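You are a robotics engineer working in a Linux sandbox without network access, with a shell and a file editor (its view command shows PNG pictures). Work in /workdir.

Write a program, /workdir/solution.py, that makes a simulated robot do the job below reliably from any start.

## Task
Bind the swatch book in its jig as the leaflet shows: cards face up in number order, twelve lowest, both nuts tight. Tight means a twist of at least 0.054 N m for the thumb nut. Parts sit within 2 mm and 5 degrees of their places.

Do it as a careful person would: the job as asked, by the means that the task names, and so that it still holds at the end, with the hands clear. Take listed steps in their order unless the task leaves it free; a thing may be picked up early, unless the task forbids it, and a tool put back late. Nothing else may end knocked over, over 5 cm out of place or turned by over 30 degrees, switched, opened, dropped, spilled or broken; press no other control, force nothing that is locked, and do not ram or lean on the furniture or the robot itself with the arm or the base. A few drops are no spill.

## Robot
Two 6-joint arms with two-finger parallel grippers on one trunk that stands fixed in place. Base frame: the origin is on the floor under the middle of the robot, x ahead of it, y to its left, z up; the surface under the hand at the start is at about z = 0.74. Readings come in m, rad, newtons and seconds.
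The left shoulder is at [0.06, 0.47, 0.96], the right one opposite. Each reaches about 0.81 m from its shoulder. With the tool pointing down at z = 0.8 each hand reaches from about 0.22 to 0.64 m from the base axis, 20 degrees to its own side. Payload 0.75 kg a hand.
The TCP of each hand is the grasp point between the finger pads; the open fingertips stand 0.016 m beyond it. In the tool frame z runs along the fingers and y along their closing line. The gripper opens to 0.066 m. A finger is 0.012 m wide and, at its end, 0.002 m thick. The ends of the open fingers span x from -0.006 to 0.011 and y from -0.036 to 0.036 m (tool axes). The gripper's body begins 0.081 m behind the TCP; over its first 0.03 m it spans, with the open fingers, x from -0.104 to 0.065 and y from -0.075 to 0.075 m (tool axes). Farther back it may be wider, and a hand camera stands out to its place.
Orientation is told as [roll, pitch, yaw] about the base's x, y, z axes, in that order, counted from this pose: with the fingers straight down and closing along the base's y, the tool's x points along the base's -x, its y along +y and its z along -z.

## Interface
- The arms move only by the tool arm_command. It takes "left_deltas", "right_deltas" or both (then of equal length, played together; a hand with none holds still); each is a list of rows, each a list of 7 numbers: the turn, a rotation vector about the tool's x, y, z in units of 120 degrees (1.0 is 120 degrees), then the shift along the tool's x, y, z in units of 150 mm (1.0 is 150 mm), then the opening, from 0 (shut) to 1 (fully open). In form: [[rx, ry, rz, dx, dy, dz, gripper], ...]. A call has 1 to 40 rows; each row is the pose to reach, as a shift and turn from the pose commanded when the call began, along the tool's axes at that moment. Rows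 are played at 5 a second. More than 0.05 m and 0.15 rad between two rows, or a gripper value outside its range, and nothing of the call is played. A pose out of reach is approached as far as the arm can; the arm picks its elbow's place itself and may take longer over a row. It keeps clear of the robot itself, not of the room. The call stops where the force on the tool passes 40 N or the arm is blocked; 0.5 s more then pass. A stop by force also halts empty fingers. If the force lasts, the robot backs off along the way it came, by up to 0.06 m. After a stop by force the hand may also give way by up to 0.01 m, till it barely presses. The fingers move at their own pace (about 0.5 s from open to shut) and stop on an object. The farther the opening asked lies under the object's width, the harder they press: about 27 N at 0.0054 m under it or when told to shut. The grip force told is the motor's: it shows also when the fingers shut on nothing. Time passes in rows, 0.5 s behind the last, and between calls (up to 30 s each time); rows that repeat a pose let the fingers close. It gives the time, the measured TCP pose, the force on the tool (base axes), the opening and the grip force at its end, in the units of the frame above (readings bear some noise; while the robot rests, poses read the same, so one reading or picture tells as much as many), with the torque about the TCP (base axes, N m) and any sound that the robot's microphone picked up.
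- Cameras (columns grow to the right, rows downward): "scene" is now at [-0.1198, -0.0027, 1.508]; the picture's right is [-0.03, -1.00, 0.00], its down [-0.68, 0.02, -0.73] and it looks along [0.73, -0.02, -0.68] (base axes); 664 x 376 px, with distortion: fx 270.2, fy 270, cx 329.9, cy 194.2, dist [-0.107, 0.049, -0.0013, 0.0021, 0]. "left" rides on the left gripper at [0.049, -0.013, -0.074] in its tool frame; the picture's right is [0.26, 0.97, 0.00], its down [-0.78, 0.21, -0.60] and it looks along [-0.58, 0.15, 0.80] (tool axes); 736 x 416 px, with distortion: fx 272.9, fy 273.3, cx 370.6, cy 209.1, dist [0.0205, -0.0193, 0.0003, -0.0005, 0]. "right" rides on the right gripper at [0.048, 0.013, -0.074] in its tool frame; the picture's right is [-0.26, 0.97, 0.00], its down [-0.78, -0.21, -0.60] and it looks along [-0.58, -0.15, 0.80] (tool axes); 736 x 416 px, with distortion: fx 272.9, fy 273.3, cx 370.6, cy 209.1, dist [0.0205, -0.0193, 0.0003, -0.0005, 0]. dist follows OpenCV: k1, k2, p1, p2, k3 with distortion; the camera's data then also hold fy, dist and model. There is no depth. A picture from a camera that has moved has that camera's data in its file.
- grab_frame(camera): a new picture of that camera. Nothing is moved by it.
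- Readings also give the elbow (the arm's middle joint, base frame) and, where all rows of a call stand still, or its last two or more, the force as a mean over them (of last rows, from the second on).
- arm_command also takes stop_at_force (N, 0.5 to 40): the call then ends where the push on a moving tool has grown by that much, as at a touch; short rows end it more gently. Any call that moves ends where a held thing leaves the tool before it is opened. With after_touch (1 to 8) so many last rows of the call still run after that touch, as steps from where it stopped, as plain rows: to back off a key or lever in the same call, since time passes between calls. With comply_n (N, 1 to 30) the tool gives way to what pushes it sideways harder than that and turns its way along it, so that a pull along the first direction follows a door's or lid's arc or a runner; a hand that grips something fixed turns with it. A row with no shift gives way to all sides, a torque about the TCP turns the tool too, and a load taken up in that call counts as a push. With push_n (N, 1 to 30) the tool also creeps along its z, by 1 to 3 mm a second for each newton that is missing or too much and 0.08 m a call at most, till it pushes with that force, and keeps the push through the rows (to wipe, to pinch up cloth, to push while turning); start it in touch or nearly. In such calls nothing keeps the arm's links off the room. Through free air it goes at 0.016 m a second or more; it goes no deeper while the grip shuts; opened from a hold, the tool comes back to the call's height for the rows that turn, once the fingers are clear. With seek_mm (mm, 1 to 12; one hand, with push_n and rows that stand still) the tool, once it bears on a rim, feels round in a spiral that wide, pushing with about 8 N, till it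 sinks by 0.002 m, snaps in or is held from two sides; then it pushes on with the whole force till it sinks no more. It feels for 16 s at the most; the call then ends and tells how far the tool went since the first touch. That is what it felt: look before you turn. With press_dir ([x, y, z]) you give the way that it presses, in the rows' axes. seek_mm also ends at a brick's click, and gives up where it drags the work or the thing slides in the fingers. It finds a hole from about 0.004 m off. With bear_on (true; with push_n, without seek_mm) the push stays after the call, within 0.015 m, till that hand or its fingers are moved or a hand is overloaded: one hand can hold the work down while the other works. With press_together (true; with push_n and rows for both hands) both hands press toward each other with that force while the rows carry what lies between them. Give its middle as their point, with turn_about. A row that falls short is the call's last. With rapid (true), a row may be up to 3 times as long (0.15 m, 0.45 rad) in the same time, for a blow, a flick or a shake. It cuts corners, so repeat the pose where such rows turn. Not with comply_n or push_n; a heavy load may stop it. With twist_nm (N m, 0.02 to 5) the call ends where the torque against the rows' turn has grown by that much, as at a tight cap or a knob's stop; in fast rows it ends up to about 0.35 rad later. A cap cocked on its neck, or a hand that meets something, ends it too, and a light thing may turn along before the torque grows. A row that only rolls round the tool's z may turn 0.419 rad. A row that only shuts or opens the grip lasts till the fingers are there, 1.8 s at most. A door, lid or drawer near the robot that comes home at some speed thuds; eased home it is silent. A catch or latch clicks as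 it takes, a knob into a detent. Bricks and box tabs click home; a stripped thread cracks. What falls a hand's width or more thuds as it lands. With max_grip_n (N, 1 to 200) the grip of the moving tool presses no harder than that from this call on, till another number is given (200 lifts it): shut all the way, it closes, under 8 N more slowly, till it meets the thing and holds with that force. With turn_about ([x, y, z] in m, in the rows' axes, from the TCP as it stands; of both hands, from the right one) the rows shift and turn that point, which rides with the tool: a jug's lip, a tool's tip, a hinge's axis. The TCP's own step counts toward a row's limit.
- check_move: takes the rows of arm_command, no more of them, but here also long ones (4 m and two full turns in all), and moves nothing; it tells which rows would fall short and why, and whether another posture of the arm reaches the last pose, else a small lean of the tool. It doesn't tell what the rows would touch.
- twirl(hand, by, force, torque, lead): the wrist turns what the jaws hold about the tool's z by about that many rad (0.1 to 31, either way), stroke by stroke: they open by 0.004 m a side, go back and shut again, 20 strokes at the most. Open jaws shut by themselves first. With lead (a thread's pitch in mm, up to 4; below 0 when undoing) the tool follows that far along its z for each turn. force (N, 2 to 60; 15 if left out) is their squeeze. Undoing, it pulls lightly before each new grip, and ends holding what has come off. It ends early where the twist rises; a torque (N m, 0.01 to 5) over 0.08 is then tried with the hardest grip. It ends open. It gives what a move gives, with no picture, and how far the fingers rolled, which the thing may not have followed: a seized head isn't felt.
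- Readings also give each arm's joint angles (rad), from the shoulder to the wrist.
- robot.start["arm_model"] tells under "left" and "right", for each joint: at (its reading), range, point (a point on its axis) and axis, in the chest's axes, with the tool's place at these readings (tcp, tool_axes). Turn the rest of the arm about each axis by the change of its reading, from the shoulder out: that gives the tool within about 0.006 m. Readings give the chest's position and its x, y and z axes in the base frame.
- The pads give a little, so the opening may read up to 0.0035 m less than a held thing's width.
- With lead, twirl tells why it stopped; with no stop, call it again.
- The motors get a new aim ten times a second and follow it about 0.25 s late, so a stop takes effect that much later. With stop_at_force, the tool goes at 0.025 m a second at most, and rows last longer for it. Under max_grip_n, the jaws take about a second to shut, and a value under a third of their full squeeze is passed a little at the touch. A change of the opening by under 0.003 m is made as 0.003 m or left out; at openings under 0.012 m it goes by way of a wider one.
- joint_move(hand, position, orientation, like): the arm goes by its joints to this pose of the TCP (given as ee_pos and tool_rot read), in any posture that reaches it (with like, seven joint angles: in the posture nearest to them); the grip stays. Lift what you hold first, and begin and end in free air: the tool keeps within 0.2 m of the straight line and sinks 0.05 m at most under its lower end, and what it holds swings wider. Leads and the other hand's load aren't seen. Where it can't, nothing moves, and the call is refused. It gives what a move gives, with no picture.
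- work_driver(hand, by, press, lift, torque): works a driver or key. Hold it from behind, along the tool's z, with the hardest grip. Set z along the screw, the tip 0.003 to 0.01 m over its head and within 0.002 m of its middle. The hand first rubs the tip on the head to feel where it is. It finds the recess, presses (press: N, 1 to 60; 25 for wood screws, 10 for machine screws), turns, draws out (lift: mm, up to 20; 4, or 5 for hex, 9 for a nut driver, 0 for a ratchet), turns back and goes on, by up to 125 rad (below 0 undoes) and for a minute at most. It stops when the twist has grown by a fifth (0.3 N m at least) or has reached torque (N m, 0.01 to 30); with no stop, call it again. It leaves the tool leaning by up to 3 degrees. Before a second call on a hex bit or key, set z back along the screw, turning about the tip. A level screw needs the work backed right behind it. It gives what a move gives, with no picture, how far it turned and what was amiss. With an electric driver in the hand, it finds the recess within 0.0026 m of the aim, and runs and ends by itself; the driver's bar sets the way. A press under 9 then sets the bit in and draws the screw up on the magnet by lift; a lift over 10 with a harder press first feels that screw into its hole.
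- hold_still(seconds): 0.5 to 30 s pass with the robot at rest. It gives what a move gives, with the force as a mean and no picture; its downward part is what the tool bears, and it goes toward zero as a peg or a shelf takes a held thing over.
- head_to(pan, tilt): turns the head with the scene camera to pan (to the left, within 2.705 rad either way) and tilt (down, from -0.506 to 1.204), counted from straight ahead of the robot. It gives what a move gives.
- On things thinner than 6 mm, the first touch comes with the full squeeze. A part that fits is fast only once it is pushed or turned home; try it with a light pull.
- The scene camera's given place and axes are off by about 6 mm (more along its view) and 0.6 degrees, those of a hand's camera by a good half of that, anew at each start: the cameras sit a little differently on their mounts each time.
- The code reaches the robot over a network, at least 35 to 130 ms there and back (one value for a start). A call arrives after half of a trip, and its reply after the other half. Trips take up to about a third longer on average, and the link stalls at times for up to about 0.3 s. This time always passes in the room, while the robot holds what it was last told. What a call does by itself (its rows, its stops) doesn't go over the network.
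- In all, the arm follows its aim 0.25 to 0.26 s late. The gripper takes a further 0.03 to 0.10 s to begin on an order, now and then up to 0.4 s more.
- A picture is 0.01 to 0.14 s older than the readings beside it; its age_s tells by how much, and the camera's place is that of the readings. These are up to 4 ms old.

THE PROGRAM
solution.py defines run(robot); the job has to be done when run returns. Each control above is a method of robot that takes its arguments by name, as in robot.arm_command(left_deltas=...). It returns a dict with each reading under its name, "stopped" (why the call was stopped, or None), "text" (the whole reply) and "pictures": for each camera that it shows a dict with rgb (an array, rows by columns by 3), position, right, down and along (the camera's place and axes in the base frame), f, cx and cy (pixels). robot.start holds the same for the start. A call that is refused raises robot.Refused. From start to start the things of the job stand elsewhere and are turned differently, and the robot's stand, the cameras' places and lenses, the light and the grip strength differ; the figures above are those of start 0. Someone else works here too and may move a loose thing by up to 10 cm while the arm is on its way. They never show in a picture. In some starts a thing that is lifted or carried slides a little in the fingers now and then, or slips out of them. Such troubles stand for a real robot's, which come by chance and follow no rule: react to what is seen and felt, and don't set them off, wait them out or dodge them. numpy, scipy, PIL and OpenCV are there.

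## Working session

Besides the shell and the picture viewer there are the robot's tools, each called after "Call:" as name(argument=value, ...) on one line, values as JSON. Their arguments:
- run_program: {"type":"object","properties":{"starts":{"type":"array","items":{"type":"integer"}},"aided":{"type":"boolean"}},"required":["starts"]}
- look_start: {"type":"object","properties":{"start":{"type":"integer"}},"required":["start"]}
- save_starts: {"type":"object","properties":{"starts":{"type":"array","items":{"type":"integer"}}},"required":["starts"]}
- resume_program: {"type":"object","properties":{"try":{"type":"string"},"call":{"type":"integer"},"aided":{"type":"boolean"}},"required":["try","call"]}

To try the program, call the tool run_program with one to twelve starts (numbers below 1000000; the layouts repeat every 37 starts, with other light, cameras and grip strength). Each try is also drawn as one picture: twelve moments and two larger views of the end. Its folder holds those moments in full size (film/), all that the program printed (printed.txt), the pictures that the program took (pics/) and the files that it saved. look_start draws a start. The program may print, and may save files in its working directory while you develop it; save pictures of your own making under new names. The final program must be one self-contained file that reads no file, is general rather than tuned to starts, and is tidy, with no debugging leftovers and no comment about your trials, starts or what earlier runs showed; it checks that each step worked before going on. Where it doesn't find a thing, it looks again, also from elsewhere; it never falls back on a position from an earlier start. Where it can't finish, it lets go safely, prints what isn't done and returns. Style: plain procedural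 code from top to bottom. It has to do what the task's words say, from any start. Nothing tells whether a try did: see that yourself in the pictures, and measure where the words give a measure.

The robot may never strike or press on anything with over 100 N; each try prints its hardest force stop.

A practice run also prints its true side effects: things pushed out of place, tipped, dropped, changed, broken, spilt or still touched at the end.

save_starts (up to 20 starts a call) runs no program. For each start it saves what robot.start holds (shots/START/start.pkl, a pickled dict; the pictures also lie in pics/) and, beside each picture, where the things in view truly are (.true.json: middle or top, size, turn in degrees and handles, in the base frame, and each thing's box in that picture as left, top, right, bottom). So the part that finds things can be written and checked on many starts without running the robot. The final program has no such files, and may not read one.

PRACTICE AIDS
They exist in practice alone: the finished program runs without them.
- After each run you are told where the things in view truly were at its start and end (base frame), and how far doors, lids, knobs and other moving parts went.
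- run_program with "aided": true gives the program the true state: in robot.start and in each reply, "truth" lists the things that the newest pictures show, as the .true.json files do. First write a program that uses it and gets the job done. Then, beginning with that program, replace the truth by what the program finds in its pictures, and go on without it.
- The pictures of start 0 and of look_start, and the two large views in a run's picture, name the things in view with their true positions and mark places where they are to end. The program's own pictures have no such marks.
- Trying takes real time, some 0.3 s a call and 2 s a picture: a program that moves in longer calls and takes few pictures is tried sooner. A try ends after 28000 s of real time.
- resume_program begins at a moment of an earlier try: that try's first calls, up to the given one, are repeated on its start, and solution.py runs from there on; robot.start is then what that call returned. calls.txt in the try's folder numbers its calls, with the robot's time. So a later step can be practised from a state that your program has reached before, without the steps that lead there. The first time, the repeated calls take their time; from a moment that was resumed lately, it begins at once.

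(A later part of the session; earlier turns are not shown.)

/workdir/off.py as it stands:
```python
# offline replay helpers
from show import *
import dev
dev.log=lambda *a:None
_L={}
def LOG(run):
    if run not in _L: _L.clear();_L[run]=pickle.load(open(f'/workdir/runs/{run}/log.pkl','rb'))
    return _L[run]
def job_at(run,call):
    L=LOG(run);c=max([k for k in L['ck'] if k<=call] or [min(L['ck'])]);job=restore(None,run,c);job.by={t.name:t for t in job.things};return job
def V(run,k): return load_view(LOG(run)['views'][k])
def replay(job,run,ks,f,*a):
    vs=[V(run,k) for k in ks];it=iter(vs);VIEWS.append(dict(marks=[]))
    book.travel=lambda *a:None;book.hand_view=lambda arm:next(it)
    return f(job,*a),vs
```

View /workdir/pics/m.png

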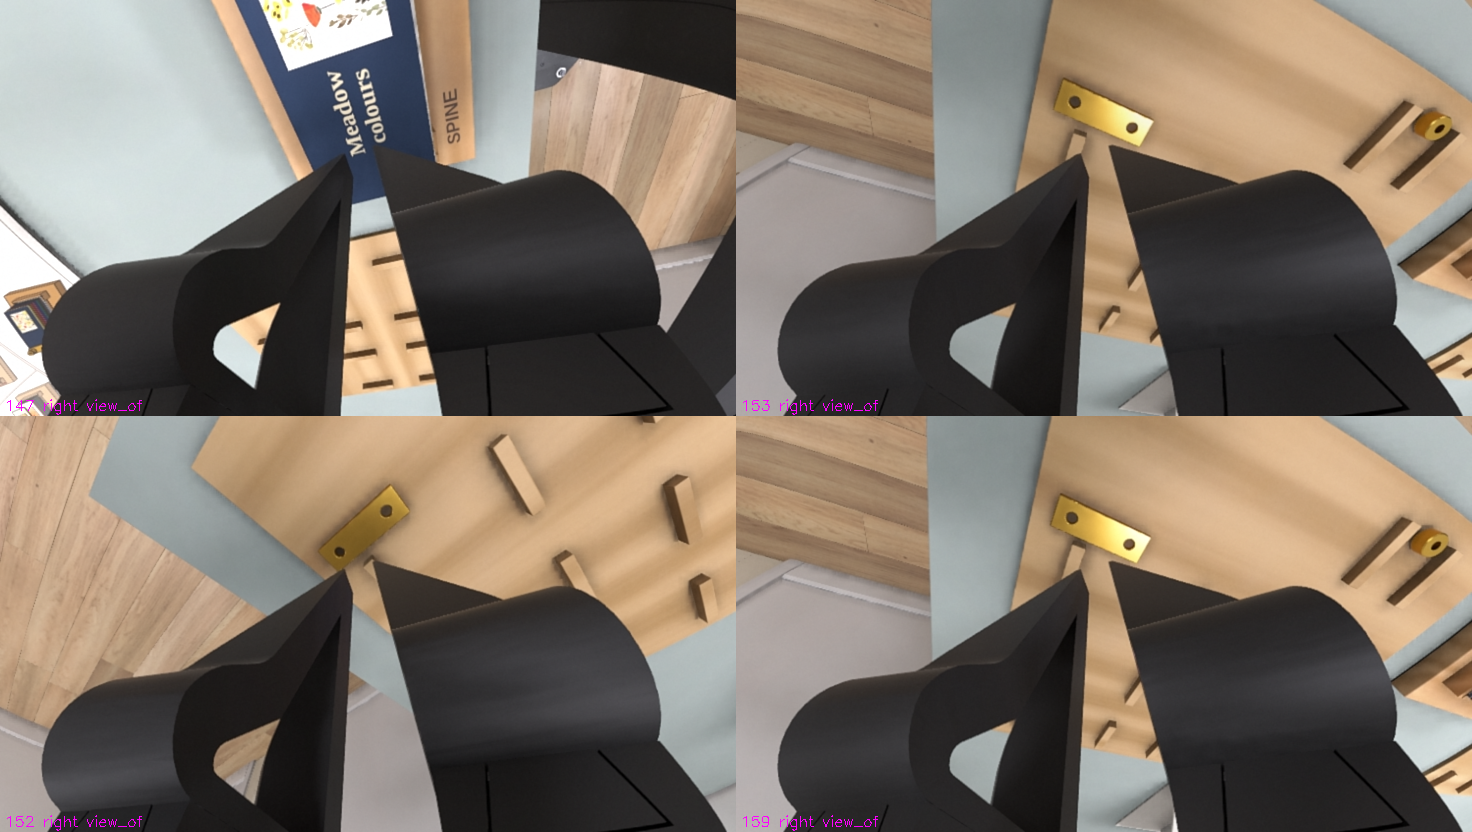

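```bash
cd /workdir && cat bo.py; python bo.py 033_start51 628 152 153; cat src/d_shapes.py
```

```text
from off import *
run=sys.argv[1];job=job_at(run,int(sys.argv[2]));ims=[]
for k in map(int,sys.argv[3:]):
    v=V(run,k);im=v.rgb.astype(np.uint8).copy()
    for b in job.boards:
        for z,box in b.shape.tops:
            for u in project(v,apply(b.T,box_edges(*box,z=z)[:,:3])): cv2.circle(im,tuple(u.round().astype(int)),1,(255,0,255),-1)
    cv2.putText(im,str(k),(4,410),0,.6,(0,255,0),2);ims.append(im)
grid(ims,2,'pics/m.png')
# ---------------------------------------------------------------- the things of the job

LENGTH, WIDTH, THICK = 130 * MM, 56 * MM, 3 * MM                # of cards and covers
HOLES = np.array([[54, 18, 0], [54, -18, 0]]) * MM
HOLE_RADIUS = 3.25 * MM
POST_HEIGHT, POST_RADIUS = 50 * MM, 2.5 * MM
BAR_THICK, NUT_HEIGHT, NUT_RADIUS = 4 * MM, 10 * MM, 7.5 * MM
JIG_BASE, JIG_BED, JIG_WALLS = 18 * MM, 10 * MM, 16 * MM        # the base's height, and heights over the base
BOARD_TOP, RAIL_TOP = TABLE + 6 * MM, TABLE + 14 * MM
ON_RAILS = RAIL_TOP + THICK

# Rectangles in a part's frame: x from, x to, y from, y to.
PLATE = np.array([-LENGTH, LENGTH, -WIDTH, WIDTH]) / 2
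SWATCH = np.array([-37, 39, -23.2, 12.8]) * MM
COVER_PICTURE = np.array([-56.5, 0, -20.4, 20.4]) * MM
BAR_PLATE = np.array([-9, 9, -28, 28]) * MM
JIG_PLATE = np.array([-85, 85, -60, 60]) * MM
JIG_STRIPE = np.array([76, 81, -34, 34]) * MM


def inside(x, y, box, margin=0.0):
    return (x > box[0] - margin) & (x < box[1] + margin) & (y > box[2] - margin) & (y < box[3] + margin)


def hole_edges(holes):
    return np.vstack([ring_edge(hole, HOLE_RADIUS, 16) for hole in holes])


def nut_edges(eye):
    return [cylinder_edges(-UP * 0.3 * MM, NUT_RADIUS, NUT_HEIGHT - 0.6 * MM, eye, 32),
            ring_edge(np.zeros(3), NUT_RADIUS - 0.5 * MM, 32), ring_edge(np.zeros(3), POST_RADIUS + 0.2 * MM, 16)]


def lying_nut_edges(eye):
    """The outline of a lying nut's round side; its faces mirror the room and hardly show."""
    angles = np.arctan2(eye[2] + NUT_RADIUS, eye[1]) + np.linspace(-80, 80, 9) * DEG
    arc = (NUT_RADIUS - 0.3 * MM) * np.stack([0 * angles, np.cos(angles), np.sin(angles)], 1) - UP * NUT_RADIUS
    corners = np.vstack([arc + (4.5 * MM, 0, 0), arc[::-1] - (4.5 * MM, 0, 0)])
    return [np.vstack([line_edge(a, b, 1 * MM) for a, b in zip(corners, np.roll(corners, -1, 0))])]


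def post_edges(eye, posts=HOLES, stack=0.0):
    """The outline of the back cover's posts above a stack of that height."""
    height = POST_HEIGHT - 0.5 * MM
    return np.vstack([cylinder_edges(post + UP * height, POST_RADIUS, height - stack, eye, 12) for post in posts])


def stripe_edges(eye):
    """The outline of the jig's red stripe, as far as the wall beside it leaves it in sight."""
    edges, share = box_edges(*JIG_STRIPE, spacing=2 * MM), JIG_WALLS / max(eye[2], 2 * JIG_WALLS)
    shown_from = (73 * MM - eye[0] * share) / (1 - share)
    return edges[(edges[:, 0] > shown_from) & (shown_from < JIG_STRIPE[1] - 1.5 * MM)]


def card_pattern(x, y):
    ink = inside(x, y, SWATCH) * np.interp(x, SWATCH[:2] * (1, -0.4), (0.3, 0.7))
    ink += 0.25 * inside(x, y, np.array([-61, -44, -14, 9]) * MM)
    return 0.4 + 0.6 * inside(x, y, PLATE) - ink, inside(x, y, PLATE, 7 * MM)


def jig_pattern(x, y):
    return 0.4 * inside(x, y, JIG_PLATE) + inside(x, y, JIG_STRIPE), inside(x, y, JIG_PLATE, 12 * MM) & ~inside(x, y, PLATE, 4 * MM)


def bar_pattern(x, y):
    return inside(x, y, BAR_PLATE) * 1.0, inside(x, y, BAR_PLATE, 4 * MM) & (np.hypot(x, abs(y) - 18 * MM) > 4 * MM)


def nut_pattern(x, y):
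    r = np.hypot(x, y)
    return (r < NUT_RADIUS) * np.where(r < 3 * MM, 0.6, 1.0), r < NUT_RADIUS + 6 * MM


def finger_shape(opening):
    edges = np.vstack([line_edge(b, a, 2 * MM) for a, b in FINGER_EDGES + (0, opening / 2, 0)])
    return Record(channels=["dark"], edges=lambda eye: [np.vstack([edges, flipped(edges) * (1, -1, 1, 1, -1, 1)])])


def posts_shape(posts, stack):
    return Record(channels=["colour"], edges=lambda eye: [post_edges(eye, posts, stack)])


def barred_posts_shape(posts, stack):
    """The bar on the posts, in the back cover's frame.  Brass hardly shows on brass, so its holes stand for them."""
    def rims(eye):
        rings = [(post, ring_edge(post + UP * stack, HOLE_RADIUS, 40)) for post in posts]
        return np.vstack([ring[unit(ring[:, :2] - post[:2]) @ unit((eye - post)[:2]) > -0.35] for post, ring in rings])

    outline = box_edges(*BAR_PLATE + HOLES[0, 0] * np.array([1, 1, 0, 0]), z=stack)
    return Record(channels=["colour", "dark"], edges=lambda eye: [outline, rims(eye)])


def brass_share(view, T, box, least_white=0.0):
    """How much of a rectangle looks like brass, be it yellow or agleam."""
    brass, dark, white = (patch(view, name, T, box) for name in ("brass", "dark", "white"))
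    agleam = (dark < 0.2) & (brass > np.where(white > least_white, -0.02, 0.1))
    return ((brass > 0.25) | agleam).sum() / max(len(brass), 1)


def nut_brass(view, T):
    """How much a nut's face looks like brass; a white gleam must outshine what is around it."""
    around = patch(view, "white", T, rectangle(0, 0, 44, 44))
    return brass_share(view, T, rectangle(0, 0, 10, 10), np.percentile(np.r_[around, 0], 75) + 0.18)


def lone_brass(view, T):
    """How much a lying nut's place looks like brass with none beside it."""
    middle = T @ pose(-UP * NUT_RADIUS)
    beside = [brass_share(view, middle, rectangle(14 * np.cos(yaw), 14 * np.sin(yaw), 5, 5)) for yaw in ALL_ROUND[::3]]
    return brass_share(view, middle, rectangle(0, 0, 7, 9), 1.0) * min(1.0, 1.15 - 1.5 * np.mean(beside))


def navy_share(view, T, box):
    navy = patch(view, "navy", T, box)
    return (navy > 0.15).sum() / max(len(navy), 1)


def corners_of(shape):
    return np.array([(x, y, z) for x in shape.box[:2] for y in shape.box[2:] for z in (0, -shape.thick)])


def rectangle(x, y, length, width):
    return np.array([x - length / 2, x + length / 2, y - width / 2, y + width / 2]) * MM


def grip(x, y, yaw, width, depths, cost=0.0, firm=True, inset=0, room=10):
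    """Where the fingers go on a part, the camera's side, and how deep under its face they may go, the best first.

    Only a firm grip serves to put the part into the book.  The tips go on by the inset; room is how much wider they open.
    """
    return Record(at=np.array([x, y, 0.0]) * MM, yaw=yaw * DEG, width=width * MM, depths=np.array(depths) * MM, cost=cost,
                  firm=firm, inset=inset * MM, opening=min((width + room) * MM, FULL_OPENING))


def turns(*yaws, pitches=(0,), depth=0.0):
    """Turns by some yaws and pitches about a point at a depth under a part's face."""
    return [level_pose(0, 0, -depth, yaw * DEG) @ pose(R=turn((0, pitch * DEG, 0))) @ pose(UP * depth)
            for yaw in yaws for pitch in pitches]


# A shape is found by its pattern (values, and where they count) in some channels, on a grid and at some yaws.  It is
# fitted by one set of edges for each of its channels, and known by its stuff.  Its tops are rectangles at some heights.
# A part is lined up by its marks, and may be put down after any of its turns.
ALL_ROUND = np.arange(0, 360, 15) * DEG
PLATE_GRIPS = [grip(x, 0, 0, 56, (6, 4.5, 3), abs(x - 25) / 40) for x in (25, 10, -5, -25)]
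CARD = Record(
    pattern=card_pattern, found_in=["white"], radius=80 * MM, grid=4 * MM, yaws=ALL_ROUND, channels=["white"],
    edges=lambda eye: [np.vstack([box_edges(*PLATE), flipped(hole_edges(HOLES)),
                                  flipped(box_edges(*SWATCH, spacing=5 * MM))])],
    stuff=lambda view, T: 1.0, tops=[(0, PLATE)], box=PLATE, thick=THICK, marks=HOLES, turns=turns(0),
    grips=PLATE_GRIPS, force=10)
FRONT = Record(
    pattern=lambda x, y: (1.0 * inside(x, y, PLATE) - inside(x, y, COVER_PICTURE), inside(x, y, PLATE, 7 * MM)),
    found_in=["only navy", "navy"], radius=80 * MM, grid=4 * MM, yaws=ALL_ROUND, channels=["navy", "white"],
    edges=lambda eye: [box_edges(*PLATE, eye=eye, depth=THICK), box_edges(*COVER_PICTURE)],
    stuff=lambda view, T: navy_share(view, T, rectangle(32, 0, 56, 50)), tops=[(0, PLATE)], box=PLATE,
    thick=THICK, marks=HOLES, turns=turns(0), grips=PLATE_GRIPS, force=10)
BACK = Record(
    pattern=lambda x, y: (1.0 * inside(x, y, PLATE), inside(x, y, PLATE, 10 * MM)),
    found_in=["only navy", "navy"], radius=84 * MM, grid=4 * MM, yaws=ALL_ROUND[:12], channels=["navy", "colour"],
    edges=lambda eye: [box_edges(*PLATE, eye=eye, depth=THICK), post_edges(eye)],
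    stuff=lambda view, T: navy_share(view, T, 0.9 * PLATE) ** 2,
    tops=[(0, PLATE)] + [(z * MM, rectangle(54, y, 5, 5)) for y in (18, -18) for z in (20, 35, 50)],
    box=PLATE, thick=THICK, marks=np.array([(x, y, 0) for x in PLATE[:2] for y in PLATE[2:]]), turns=turns(0),
    grips=[grip(54, 0, yaw, 41, (-28, -36), 0, yaw == 0, 12, 22) for yaw in (0, 180)]
    + [grip(54, y, yaw, 5, (-30, -38), 1.5, False, 12, 18) for y in (18, -18) for yaw in range(0, 360, 30)]
    + [grip(x, 0, yaw, 56, (6, 4.5, 3), 5 - x / 20, False) for x in (20, 5, -10, -25) for yaw in (0, 180)], force=20)
BAR = Record(
    pattern=bar_pattern, found_in=["brass", "dark"], radius=35 * MM, grid=2 * MM, yaws=ALL_ROUND[:12],
    channels=["colour", "colour"],
    edges=lambda eye: [box_edges(*BAR_PLATE, eye=eye, depth=BAR_THICK, spacing=2 * MM), hole_edges(HOLES * (0, 1, 0))],
    stuff=lambda view, T: brass_share(view, T, 0.85 * BAR_PLATE), tops=[(0, BAR_PLATE)], box=BAR_PLATE, thick=BAR_THICK,
    marks=HOLES * (0, 1, 0), turns=turns(0, 180),
    grips=[grip(0, y, yaw, 18, (5, 4, 2.5), abs(y) / 8, room=14) for y in (0, 10, -10, 20, -20) for yaw in (90, 270)], force=20)
NUT = Record(
    pattern=nut_pattern, found_in=["brass", "dark", "white"], radius=14 * MM, grid=1 * MM, yaws=[0.0],
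    channels=["colour"] * 3, edges=nut_edges, stuff=nut_brass,
    tops=[(0, rectangle(0, 0, a, b)) for a, b in ((14, 6), (11, 11), (6, 14))], box=rectangle(0, 0, 14, 14),
    thick=NUT_HEIGHT, marks=np.zeros((1, 3)), turns=turns(*range(0, 360, 45)),
    grips=[grip(0, 0, yaw, 14, (7.5, 6, 4.5), room=14) for yaw in range(0, 360, 20)], force=15)
LYING_NUT = Record(                             # it is put down so steeply that it tips onto its face
    radius=14 * MM, channels=["colour"], edges=lying_nut_edges, tops=[(0, rectangle(0, 0, 10, 12))],
    stuff=lone_brass, box=rectangle(0, 0, 10, 14), thick=2 * NUT_RADIUS,
    turns=turns(*range(0, 360, 45), pitches=(65, -65), depth=NUT_RADIUS),
    grips=[grip(0, 0, yaw, 14, (12.5,), room=14) for yaw in (0, 180)] + [grip(0, 0, yaw, 10, (10,), 3) for yaw in (90, 270)],
    force=15)
JIG = Record(
    pattern=jig_pattern, found_in=["red"], radius=120 * MM, grid=4 * MM, yaws=np.arange(0, 360, 10) * DEG, channels=["red", "red"],
    edges=lambda eye: [box_edges(*JIG_PLATE, eye=eye, depth=JIG_BASE), stripe_edges(eye)],
    stuff=lambda view, T: 1.0, box=JIG_PLATE, thick=JIG_BASE,
    tops=[(0, JIG_PLATE), (JIG_BED, rectangle(0, 0, 130, 48))] + [(JIG_WALLS, rectangle(x, 0, 5, 68)) for x in (69.5, -69.5)]
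    + [(JIG_WALLS, rectangle(x, y, 14, 4)) for x in (60, -60) for y in (32, -32)],
    grips=[grip(x, 0, yaw, 48, (-1.5,), abs(x) / 30, room=18) for x in (0, 20, -20, 35, -35) for yaw in (0, 180)], force=200)
BOOK_GRIPS = [grip(25, 0, yaw, 56, (42,)) for yaw in (0, 180)]      # on the front cover, down to the back cover
JIG_PUSHES = [grip(0, 72, 90, 60, (10,), room=0)]   # both fingers in front of the jig
SLOTS = np.array([150, 82]) * MM                # from card to card on a board
RAILS = [(x + side * 45, y) for x in (75, -75) for y in (123, 41, -41, -123) for side in (1, -1)]
SHORT_RAILS = [(x, y) for x, y in RAILS if y < 100] + [(53, 123), (97, 123)]     # of the board with the covers
LEAFLET = Record(tops=[(z * MM, rectangle(0, -z / 4 - 50, 340, 100)) for z in (40, 80, 120, 160, 240)], radius=0.25)


def board_shape(rails):
    box = rectangle(0, 0, 300, 322)
    return Record(tops=[(0, box)] + [(RAIL_TOP - BOARD_TOP, rectangle(x, y, 8, 44)) for x, y in rails], box=box, radius=0.23,
                  channels=["red"], edges=lambda eye: [box_edges(*box, eye=eye, depth=BOARD_TOP - TABLE, spacing=6 * MM)],
                  grips=[grip(x, y, yaw, 8, (-2,), abs(x) / 30, room=18) for x, y in rails for yaw in (90, 270)], force=200)
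```

View /workdir/pics/m.png

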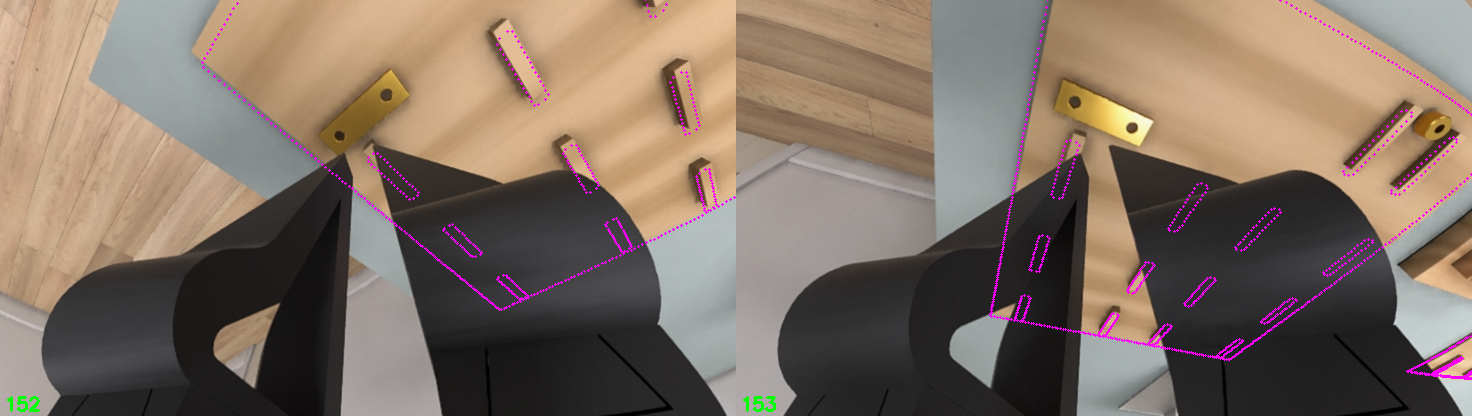

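```bash
cd /workdir && cat src/f_find.py src/j_job.py
```

```text
# ---------------------------------------------------------------- finding the things

LEVEL = np.r_[[8 * MM] * 2, 0.7 * MM, [0.4 * DEG] * 2, 6 * DEG]     # doubts of a pose whose height is known,
LOOSE = np.r_[[8 * MM] * 3, [10 * DEG] * 2, 6 * DEG]                # of one that is guessed from a pattern
NEAR = np.r_[[3 * MM] * 2, 1.5 * MM, [2 * DEG] * 2, 3 * DEG]        # and of one that was measured before
FOUND, SURE = 0.71, 0.84                                            # scores from which a fit is believed


def make_thing(name, shape, number=None):
    return Record(name=name, shape=shape, T=None, number=number, placed=False)


def is_that_card(job, views, card, T):
    """Is the swatch at a pose that of this card rather than of another one that lies open?  If it is hidden, the place tells."""
    colours = [colour for view in views if (colour := swatch_colour(view, T)) is not None]
    if not colours:
        return card.T is not None and off_by(T, card.T, HOLES) < 0.03
    misses = {other.number: colour_miss(np.mean(colours, 0), SWATCH_COLOURS[other.number - 1])
              for other in job.cards if not other.placed or other.number - card.number in (0, 1)}
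    return misses[card.number] < min(0.45, min(misses.values()) + 0.1)


def is_taken(job, thing, place):
    """Would a nut at this place be the other nut, or a hole of the bar?"""
    return any(other is not thing and other.T is not None and norm(other.T[2, 3] - place[2]) < 0.03 - 0.02 * other.placed
               and inside(*apply(inv(other.T), place)[:2], other.shape.box, 3 * MM)
               for other in job.nuts + [job.bar] * (not job.bar.placed))


def is_on_picture(job, place):
    """The flowers on the front cover can pass for a nut."""
    return job.front.T is not None and inside(*apply(inv(job.front.T), place)[:2], COVER_PICTURE, 3 * MM)


def gap_under(job, thing, shape, T):
    """Points of a thing's underside, and how far they would be above the ground at a pose."""
    points = 0.8 * footprint(shape, shape.radius / 14) - UP * shape.thick
    return points, apply(T, points)[:, 2] - ground(job, apply(T, points), without=[thing, job.back])


def likelihood(job, thing, shape, T):
    """A factor that favours poses in which a thing lies flat and borne, and makes up for a lying nut's faint outline."""
    points, gap = gap_under(job, thing, shape, T)
    if T[2, 3] < TABLE - 8 * MM or (thing in job.nuts and is_taken(job, thing, T[:3, 3])):
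        return 0.0
    if np.median(gap) < -2.5 * MM or (thing in job.nuts and is_on_picture(job, T[:3, 3])):
        return 0.8
    borne = points[np.abs(gap) < 1.8 * MM, :2]
    if len(borne) and tilt_of(T) < 2.5 * DEG and np.all(borne.min(0) * borne.max(0) <= 0):
        return 1.06 if shape is LYING_NUT else 1.0
    on_post = job.back.placed and norm(apply(inv(job.back.T), T[:3, 3])[:2] - HOLES[:, :2], axis=1).min() < 4 * MM
    return 0.85 if thing in job.nuts and not on_post else 0.94


def fit_thing(job, views, thing, guess, doubt, close=False, shape=None):
    """Fit a thing to the views from a guess, and give the fit a score between 0 and 1."""
    holder, shape = next((arm for arm in job.arms if arm.held is thing), None), shape or thing.shape
    if thing in job.nuts and tilt_of(guess) < 5 * DEG:
        doubt = np.r_[doubt[:3], np.minimum(doubt[3:5], 0.7 * DEG), 20 * DEG if shape is LYING_NUT else 0.1 * DEG]
    fit = fit_edges(views, shape, guess, doubt, close, holder.T[:3, :3] if holder else np.eye(3))
    stuff = 1.0 if holder else max(shape.stuff(view, fit.T) for view in views)
    enough = 0.15 if holder else 0.25 if close else 0.45
    fit.shape, fit.score = shape, fit.support * min(1.0, fit.seen / enough) * min(1.0, stuff / 0.75)
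    if fit.score > 0.3 and not holder and thing is not job.jig:
        fit.score *= not thing.number or is_that_card(job, views, thing, fit.T)
        fit.score *= 1.0 if thing.placed else likelihood(job, thing, shape, fit.T)
    return fit


def fit_both_ways(job, views, thing, shape, guess):
    """Fits from a guess as it is, and from where its line of sight has the thing lying flat."""
    flat, ray = level_pose(*guess[:3, 3], yaw_of(guess)), guess[:3, 3] - views[-1].T[:3, 3]
    if thing is job.jig or thing.placed:
        return [fit_thing(job, views, thing, shifted(flat, *ray * (height_of(job, thing) - flat[2, 3]) / ray[2]), LEVEL)]
    for _ in range(2):
        flat = shifted(flat, *-ray * np.percentile(gap_under(job, thing, shape, flat)[1], 8) / ray[2])
    return [fit_thing(job, views, thing, T, doubt, shape=shape) for T, doubt in ((guess, LOOSE), (flat, LEVEL))]


def height_of(job, thing):
    return TABLE + JIG_BASE if thing is job.jig else thing.T[2, 3]


def accept(thing, fit):
    """Take a fit as a thing's pose; what is in the book stays level and at its height."""
    thing.T, thing.shape = level_pose(*fit.T[:2, 3], thing.T[2, 3], yaw_of(fit.T)) if thing.placed else fit.T, fit.shape


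def ranked(fits):
    return sorted(fits, key=lambda fit: -fit.score)


def look_for(job, view, thing, centre, span):
    """The fits of a thing in a view within span of a centre, the best first."""
    shape, known = NUT if thing in job.nuts else thing.shape, thing is job.jig or thing.placed
    areas = [((*centre[:2], height_of(job, thing) if known else TABLE + 11 * MM), span)]
    if not known and job.jig.T is not None and norm(job.jig.T[:2, 3] - centre[:2]) < span + 0.08:
        levels = [job.back.T[2, 3] + z + shape.thick for z in (stack_height(job), POST_HEIGHT)] if job.back.placed else []
        areas += [((*job.jig.T[:2, 3], z), 0.08) for z in levels + [TABLE + 30 * MM]]
    guesses = [guess @ level_pose(0, 0, 0, yaw) for area in areas for name in shape.found_in
               for guess in find_pattern(view, shape, name, *area)[:8 if thing.number else 4]
               for yaw in (0, np.pi)[:1 + (shape in (BACK, JIG))]]
    guesses = sorted((guess for guess in guesses if shape.stuff(view, guess) > 0.15), key=lambda guess: -shape.stuff(view, guess))
    fits = ranked(fit for guess in guesses for fit in fit_both_ways(job, [view], thing, shape, guess))
    if not known and not any(fit.score > SURE for fit in fits):
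        tilts = [pose(R=turn(np.array(way) * 16 * DEG)) for way in ((1, 0, 0), (-1, 0, 0), (0, 1, 0), (0, -1, 0))]
        starts = guesses[:2] + [fit.T for fit in fits[:2]]
        fits += [fit_thing(job, [view], thing, T @ tilt, LOOSE, shape=shape) for T in starts for tilt in tilts]
        if shape is NUT and span < 0.05 and not any(fit.score > FOUND for fit in fits):
            fits += [fit for T in starts for yaw in ALL_ROUND[:12:2]
                     for fit in fit_both_ways(job, [view], thing, LYING_NUT, level_pose(*T[:3, 3], yaw))]
    return ranked(fits)


def view_of(job, arm, thing):
    """A picture from a hand's camera, without the posts and the bar where they stand in front of a thing."""
    view = hand_view(arm)
    if job.back.placed and thing.shape in (CARD, FRONT, BAR):
        for hole in HOLES:
            mask_out(view, apply(job.back.T, [hole + (x * 4 * MM, y * 4 * MM, z) for x in (1, -1) for y in (1, -1)
                                              for z in (stack_height(job), POST_HEIGHT)]), 2)
    if job.bar.placed and thing is job.front:
        mask_out(view, apply(job.bar.T, corners_of(BAR)), 3)
    return view


def sight(job, view, thing):
    """Measure a thing anew at or near the place where it is believed to be, and tell if it is there."""
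    fits = [fit_thing(job, [view], thing, thing.T, NEAR if thing.shape.box is PLATE and not thing.placed else LEVEL, True)]
    if fits[0].score < SURE:
        fits[0].score += 0.03
        fits = ranked(fits + look_for(job, view, thing, thing.T[:3, 3], 0.03))
    if fits[0].score > FOUND:
        accept(thing, fits[0])
    return fits[0].score > FOUND


def nearer_arm(job, point):
    return min(job.arms, key=lambda arm: norm(arm.shoulder - point))


def close_look(job, thing, near, span, least=FOUND):
    """Look for a thing near a pose from two sides.  Gives the score if it was found with at least that, or else zero.

    The jig is looked at from the side of its stripe.
    """
    point, views, fits = near[:3, 3], [], []
    arm = nearer_arm(job, apply(near, (0.3, 0, 0)) if thing is job.jig else point)
    distance = 0.13 + 0.75 * min(thing.shape.radius, 0.1) + 0.8 * max(0.0, span - 0.04)
    for swing in (-30 * DEG, 35 * DEG):
        travel(job, arm, view_pose(arm, point, facing_yaw(arm, point) + swing, distance))
        views.append(view_of(job, arm, thing))
        fits = ranked(fits + look_for(job, views[-1], thing, point, span)[:3])
        if fits and fits[0].score > 0.6:
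            point = fits[0].T[:3, 3]
    joint = [fit for single in fits[:5] for fit in fit_both_ways(job, views, thing, single.shape, single.T)]
    if thing.T is not None and not least > FOUND:
        joint.append(fit_thing(job, views, thing, thing.T, LEVEL, True))
    for fit in ranked(joint) + [fit for fit in fits if fit.score > SURE]:
        if fit.score > least:
            accept(thing, fit)
            return fit.score
    return 0.0


def search(job, things, near):
    """Look over the table, beginning near a point, until all of the things are found."""
    if not things:
        return
    scores, examined = {thing: FOUND for thing in things}, []
    spots = [np.array([x, y, TABLE]) for x in (0.28, 0.42, 0.56, 0.68) for y in np.arange(-0.55, 0.56, 0.22)]
    spots = sorted((spot for spot in spots if ground(job, spot[None], 0.03) < FREE_AIR), key=lambda spot: norm(spot - near))
    for swing in (0, 60 * DEG):
        for spot in spots:
            arm = nearer_arm(job, spot)
            travel(job, arm, view_pose(arm, spot, facing_yaw(arm, spot) + swing, 0.25))
            view = view_of(job, arm, things[0])
            for thing in [thing for thing in things if scores[thing] < SURE]:
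                for fit in look_for(job, view, thing, spot, 0.2):
                    if fit.score > 0.5 and not any(fit.shape is old.shape and off_by(fit.T, old.T, np.zeros(3)) < 15 * MM
                                                   and fit.score < old.score + 0.1 for old in examined):
                        examined.append(fit)
                        scores[thing] = close_look(job, thing, fit.T, 0.03, scores[thing]) or scores[thing]
                        break
            if min(scores.values()) >= SURE:
                return
        if min(scores.values()) > FOUND:
            return
    raise Lost("not found: " + ", ".join(thing.name for thing in things if scores[thing] == FOUND))


def locate(job, thing):
    """Find a thing again that is not where it was."""
    height = np.clip(thing.T[2, 3], TABLE, ground(job, thing.T[None, :3, 3], 0.02, [thing])[0] + 0.02)
    near = shifted(thing.T, z=height - thing.T[2, 3])
    if not (close_look(job, thing, near, 0.04) or close_look(job, thing, near, 0.15)):
        search(job, [thing], near[:3, 3])


def move_along(things, before, after):
    """Shift and turn things over the table as one of them has gone from one pose to another."""
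    slide = level_pose(*after[:2, 3], 0, yaw_of(after)) @ inv(level_pose(*before[:2, 3], 0, yaw_of(before)))
    for thing in things:
        thing.T = slide @ thing.T


def book_of(job):
    return [job.jig] + [part for part in job.parts if part.placed]


def board_under(job, thing):
    return next((board for board in job.boards if thing.T[2, 3] > BOARD_TOP + 2 * MM
                 and inside(*apply(inv(board.T), thing.T[:3, 3])[:2], board.shape.box)), None)


def with_load(job, carrier):
    """The jig or a board, and the parts on it."""
    if carrier is job.jig:
        return book_of(job)
    return [carrier] + [part for part in job.parts if not part.placed and board_under(job, part) is carrier]


def locate_board(job, board):
    """Measure a board anew by its outline; what lies on it has gone along."""
    arm, middle = nearer_arm(job, board.T[:3, 3]), board.T[:3, 3]
    travel(job, arm, view_pose(arm, middle, facing_yaw(arm, middle), 0.33))
    view, doubt = hand_view(arm), np.r_[[15 * MM] * 2, 0.5 * MM, [0.2 * DEG] * 2, 4 * DEG]
    fits = [fit_edges([view], board.shape, shifted(board.T, x, y), doubt, True)
            for x, y in itertools.product((0, 0.02, -0.02), repeat=2)]
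    fit = max(fits, key=lambda fit: fit.support * fit.seen)
    if fit.support > 0.55 and fit.seen > 0.4:
        move_along(with_load(job, board), board.T, fit.T)


def locate_book(job):
    """Find the jig again, by the uppermost sheet in it if there is one."""
    top = [thing for thing in book_of(job) if thing.shape not in (BAR, NUT)][-1]
    before = top.T
    if close_look(job, top, before, 0.04) or close_look(job, top, before, 0.15):
        after, top.T = top.T, before
        move_along(book_of(job), before, after)


# ---------------------------------------------------------------- bringing things within reach

def rests_on(thing, host):
    x, y, z = apply(inv(host.T) @ thing.T, footprint(thing.shape) - UP * thing.shape.thick).T
    return thing is not host and np.any(inside(x, y, host.shape.box, 1 * MM) & (np.abs(z) < 2 * MM))


def shove(arm, way):
    """Move over the table against a load, leading the hand on by what that holds it back.  Gives the way made."""
    start, goal = arm.T, shifted(arm.T, *way)
    creep(arm, goal, 6 * MM, free=False)
    creep(arm, shifted(goal, *np.clip((goal - arm.T)[:2, 3], -0.02, 0.02)), 4 * MM, free=False)
    move(arm, arm.T)
    return (arm.T - start)[:2, 3]


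def drag(job, thing, way):
    """Grip the jig or a board and slide it over the table."""
    grasp = plan_grasp(job, thing, grasps(job, thing), [shifted(thing.T, *way)])
    if not grasp:
        raise Trouble(f"there is no way to take the {thing.name}")
    take_hold(job, thing, grasp)
    job.homes.setdefault(thing, thing.T)
    made = shove(grasp.arm, way)
    for other in with_load(job, thing):
        other.T = shifted(other.T, *made)
    let_go(grasp.arm)


def clear_lane(job, carrier, shift):
    """Put aside the parts that lie on the table where the jig or a board is to slide."""
    for part in [job.bar, job.back] + job.nuts:
        places = [inv(shifted(carrier.T, x=x)) @ part.T for x in (shift / 3, shift)]
        if not part.placed and not board_under(job, part) \
                and any(inside(*apply(T, footprint(part.shape)).T[:2], carrier.shape.box, 12 * MM).any() for T in places):
            persist(job, part, put_aside, part, attempts=6)


def jig_draw(job):
    """How far the jig must come toward the robot for both hands to lay cards and for one to stand over the posts."""
    for draw in np.arange(0, 0.16, 0.005):
        back = shifted(job.jig.T, x=-draw) @ pose(UP * (JIG_BED + THICK))
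        laying = [back @ hand_pose((20 * MM, 0, 0.06), 0, (0, np.sign(arm.shoulder[1]) * 25 * DEG, 0)) for arm in job.arms]
        turning = [back @ hand_pose(hole + UP * 0.07, 0) for hole in HOLES]
        if all(stretch(arm, hand) < REACH - 0.015 for arm, hand in zip(job.arms, laying)) \
                and all(min(stretch(arm, hand) for arm in job.arms) < REACH - 0.012 for hand in turning):
            break
    return draw


def draw_jig(job):
    """Clear the way and draw the jig within reach of both hands."""
    draw = jig_draw(job)
    if draw > 8 * MM:
        clear_lane(job, job.jig, -draw)
        locate(job, job.jig)
        drag(job, job.jig, (-jig_draw(job), 0))
        locate(job, job.jig)
        if jig_draw(job) > 15 * MM:
            raise Moved("the jig has not come far enough")


def best_shift(job, board, part):
    """How far a board should slide away from the robot, or toward it, for a sheet on it to be in easy reach."""
    load = {thing: thing.T for thing in with_load(job, board)}
    costs = {}
    for shift in np.arange(-7, 5) * 0.01:
        for thing, T in load.items():
            thing.T = shifted(T, x=shift)
        grasp = plan_grasp(job, part, grasps(job, part), seats(job, part))
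        costs[shift] = (grasp.total if grasp else 99) + abs(shift) / 0.02 + 2 * (shift != 0)
    for thing, T in load.items():
        thing.T = T
    shift = min(costs, key=costs.get)
    shift += 8 * MM * np.sign(shift)
    return shift if shift and plan_grasp(job, board, grasps(job, board), [shifted(board.T, x=shift)]) else 0.0


def shift_board(job, board, shift):
    clear_lane(job, board, shift)
    locate_board(job, board)
    drag(job, board, (shift, 0))
    locate_board(job, board)


def push_back(job, thing):
    """Return the jig or a board to the place from which it was drawn."""
    for _ in range(3):
        way = (job.homes[thing] - thing.T)[:2, 3]
        if abs(way[0]) < 20 * MM or (thing is job.jig and way[0] < 0):
            return
        if thing is job.jig:
            locate_book(job)
            push = plan_grasp(job, thing, grasps(job, thing, grips=JIG_PUSHES), [shifted(thing.T, x=way[0])])
            if not push:
                raise Trouble("there is no way to push the jig back")
            reach_for(job, thing, push)
            made = shove(push.arm, (way[0] + 4 * MM, 0))
            for other in book_of(job):
                other.T = shifted(other.T, *made - (4 * MM, 0))
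            move(push.arm, shifted(push.arm.T, x=-10 * MM), aloft(shifted(push.arm.T, x=-10 * MM)), step=10 * MM)
            locate_book(job)
        else:
            locate_board(job, thing)
            drag(job, thing, (job.homes[thing] - thing.T)[:2, 3])


# ---------------------------------------------------------------- the job

def make_job(robot):
    job = Record(arms=[make_arm(robot, side) for side in ("left", "right")], homes={},
                 cards=[make_thing(f"card {number}", CARD, number) for number in range(12, 0, -1)],
                 back=make_thing("back cover", BACK), front=make_thing("front cover", FRONT), bar=make_thing("spine bar", BAR),
                 nuts=[make_thing(f"{which} nut", NUT) for which in ("first", "second")],
                 jig=make_thing("jig", JIG), leaflet=make_thing("leaflet", LEAFLET),
                 boards=[make_thing("left board", board_shape(RAILS)), make_thing("right board", board_shape(SHORT_RAILS))])
    job.parts = [job.back] + job.cards + [job.front, job.bar] + job.nuts
    job.things = job.parts + job.boards + [job.jig, job.leaflet]
    return job


def board_pose(cards):
    """The pose of a board, from those of its cards that lie on one grid."""
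    def on_grid(anchor):
        places = [inv(anchor) @ T for T in cards]
        return np.array([T[:2, 3] for T in places if abs(yaw_of(T)) < 3 * DEG
                         and np.abs(wrap(T[:2, 3] / SLOTS * 2 * np.pi) * SLOTS / (2 * np.pi)).max() < 7 * MM])

    anchor = max(cards, key=lambda T: len(on_grid(T)))
    middle = (on_grid(anchor).min(0) + on_grid(anchor).max(0)) / 2
    return level_pose(*apply(anchor, (*middle, 0))[:2], BOARD_TOP, np.median([yaw_of(T) for T in cards]))


def find_things(job):
    """Calibrate the arms on the cards and find all the other things."""
    places = survey(job.arms)
    for card in job.cards:
        card.T = places.get(card.number)
    ys = np.sort([T[1, 3] for T in places.values()])
    gap = np.diff(ys).argmax()
    for board, side in zip(job.boards, (1, -1)):
        board.T = board_pose([T for T in places.values() if side * (T[1, 3] - ys[gap:gap + 2].mean()) > 0])
    search(job, [job.jig], (job.boards[0].T[:3, 3] + job.boards[1].T[:3, 3]) / 2)
    job.leaflet.T = level_pose(job.jig.T[0, 3] + 0.19, job.jig.T[1, 3], TABLE, np.pi / 2)
    search(job, [thing for thing in job.things if thing.T is None], job.boards[1].T[:3, 3])


def fetch(job, part):
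    """Pick a part up so that the hand can put it into the book.  Gives the grasp."""
    for other in job.parts:
        if not other.placed and rests_on(other, part):
            persist(job, other, put_aside, other, attempts=6)
    if part.shape is LYING_NUT:
        put_aside(job, part)
        raise Moved(f"the {part.name} has been stood up")
    goals, leans = seats(job, part), [0.0] if part.shape is NUT else LEANS
    grasp, board = plan_grasp(job, part, grasps(job, part, leans), goals), board_under(job, part)
    if part.shape in (CARD, FRONT) and board and (not grasp or grasp.total > 5) and (shift := best_shift(job, board, part)):
        shift_board(job, board, shift)
        raise Moved(f"the {part.name} has been brought within reach")
    if not grasp or (part.shape is NUT and likelihood(job, part, NUT, part.T) < 0.9):
        put_aside(job, part, goals, leans)
        raise Moved(f"the {part.name} has been laid ready")
    pick(job, part, grasp)
    return grasp


def fit_part(job, part):
    if not part.placed and not is_entered(job, part):
        grasp = fetch(job, part)
        if part.shape is NUT:
            start_nut(job, grasp.arm)
        else:
            insert(job, grasp.arm, grasp.goal)
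    if part.shape is NUT:
        tighten(job, part)
    elif part is not job.back:
        press_home(job, part)
    part.placed = True


def withdraw(job):
    free_hands(job)
    for arm in job.arms:
        park(arm)


def run(robot):
    job, done = make_job(robot), 0
    try:
        persist(job, None, find_things, attempts=2)
        persist(job, job.jig, draw_jig, attempts=4)
        for part in job.parts:
            persist(job, part, fit_part, part)
            done += 1
            if part in (job.bar, job.nuts[-1]):
                persist(job, job.jig, square_book, part is job.bar, attempts=3)
        for thing in job.homes:
            persist(job, thing, push_back, thing, attempts=3)
        persist(job, None, withdraw, attempts=3)
        print("The swatch book is bound.")
    except Trouble as trouble:
        print(f"Stopped: {trouble}.  Not done:", ", ".join(part.name for part in job.parts[done:]) or "tidying up")
        with contextlib.suppress(Trouble):
            persist(job, None, withdraw, attempts=3)
```

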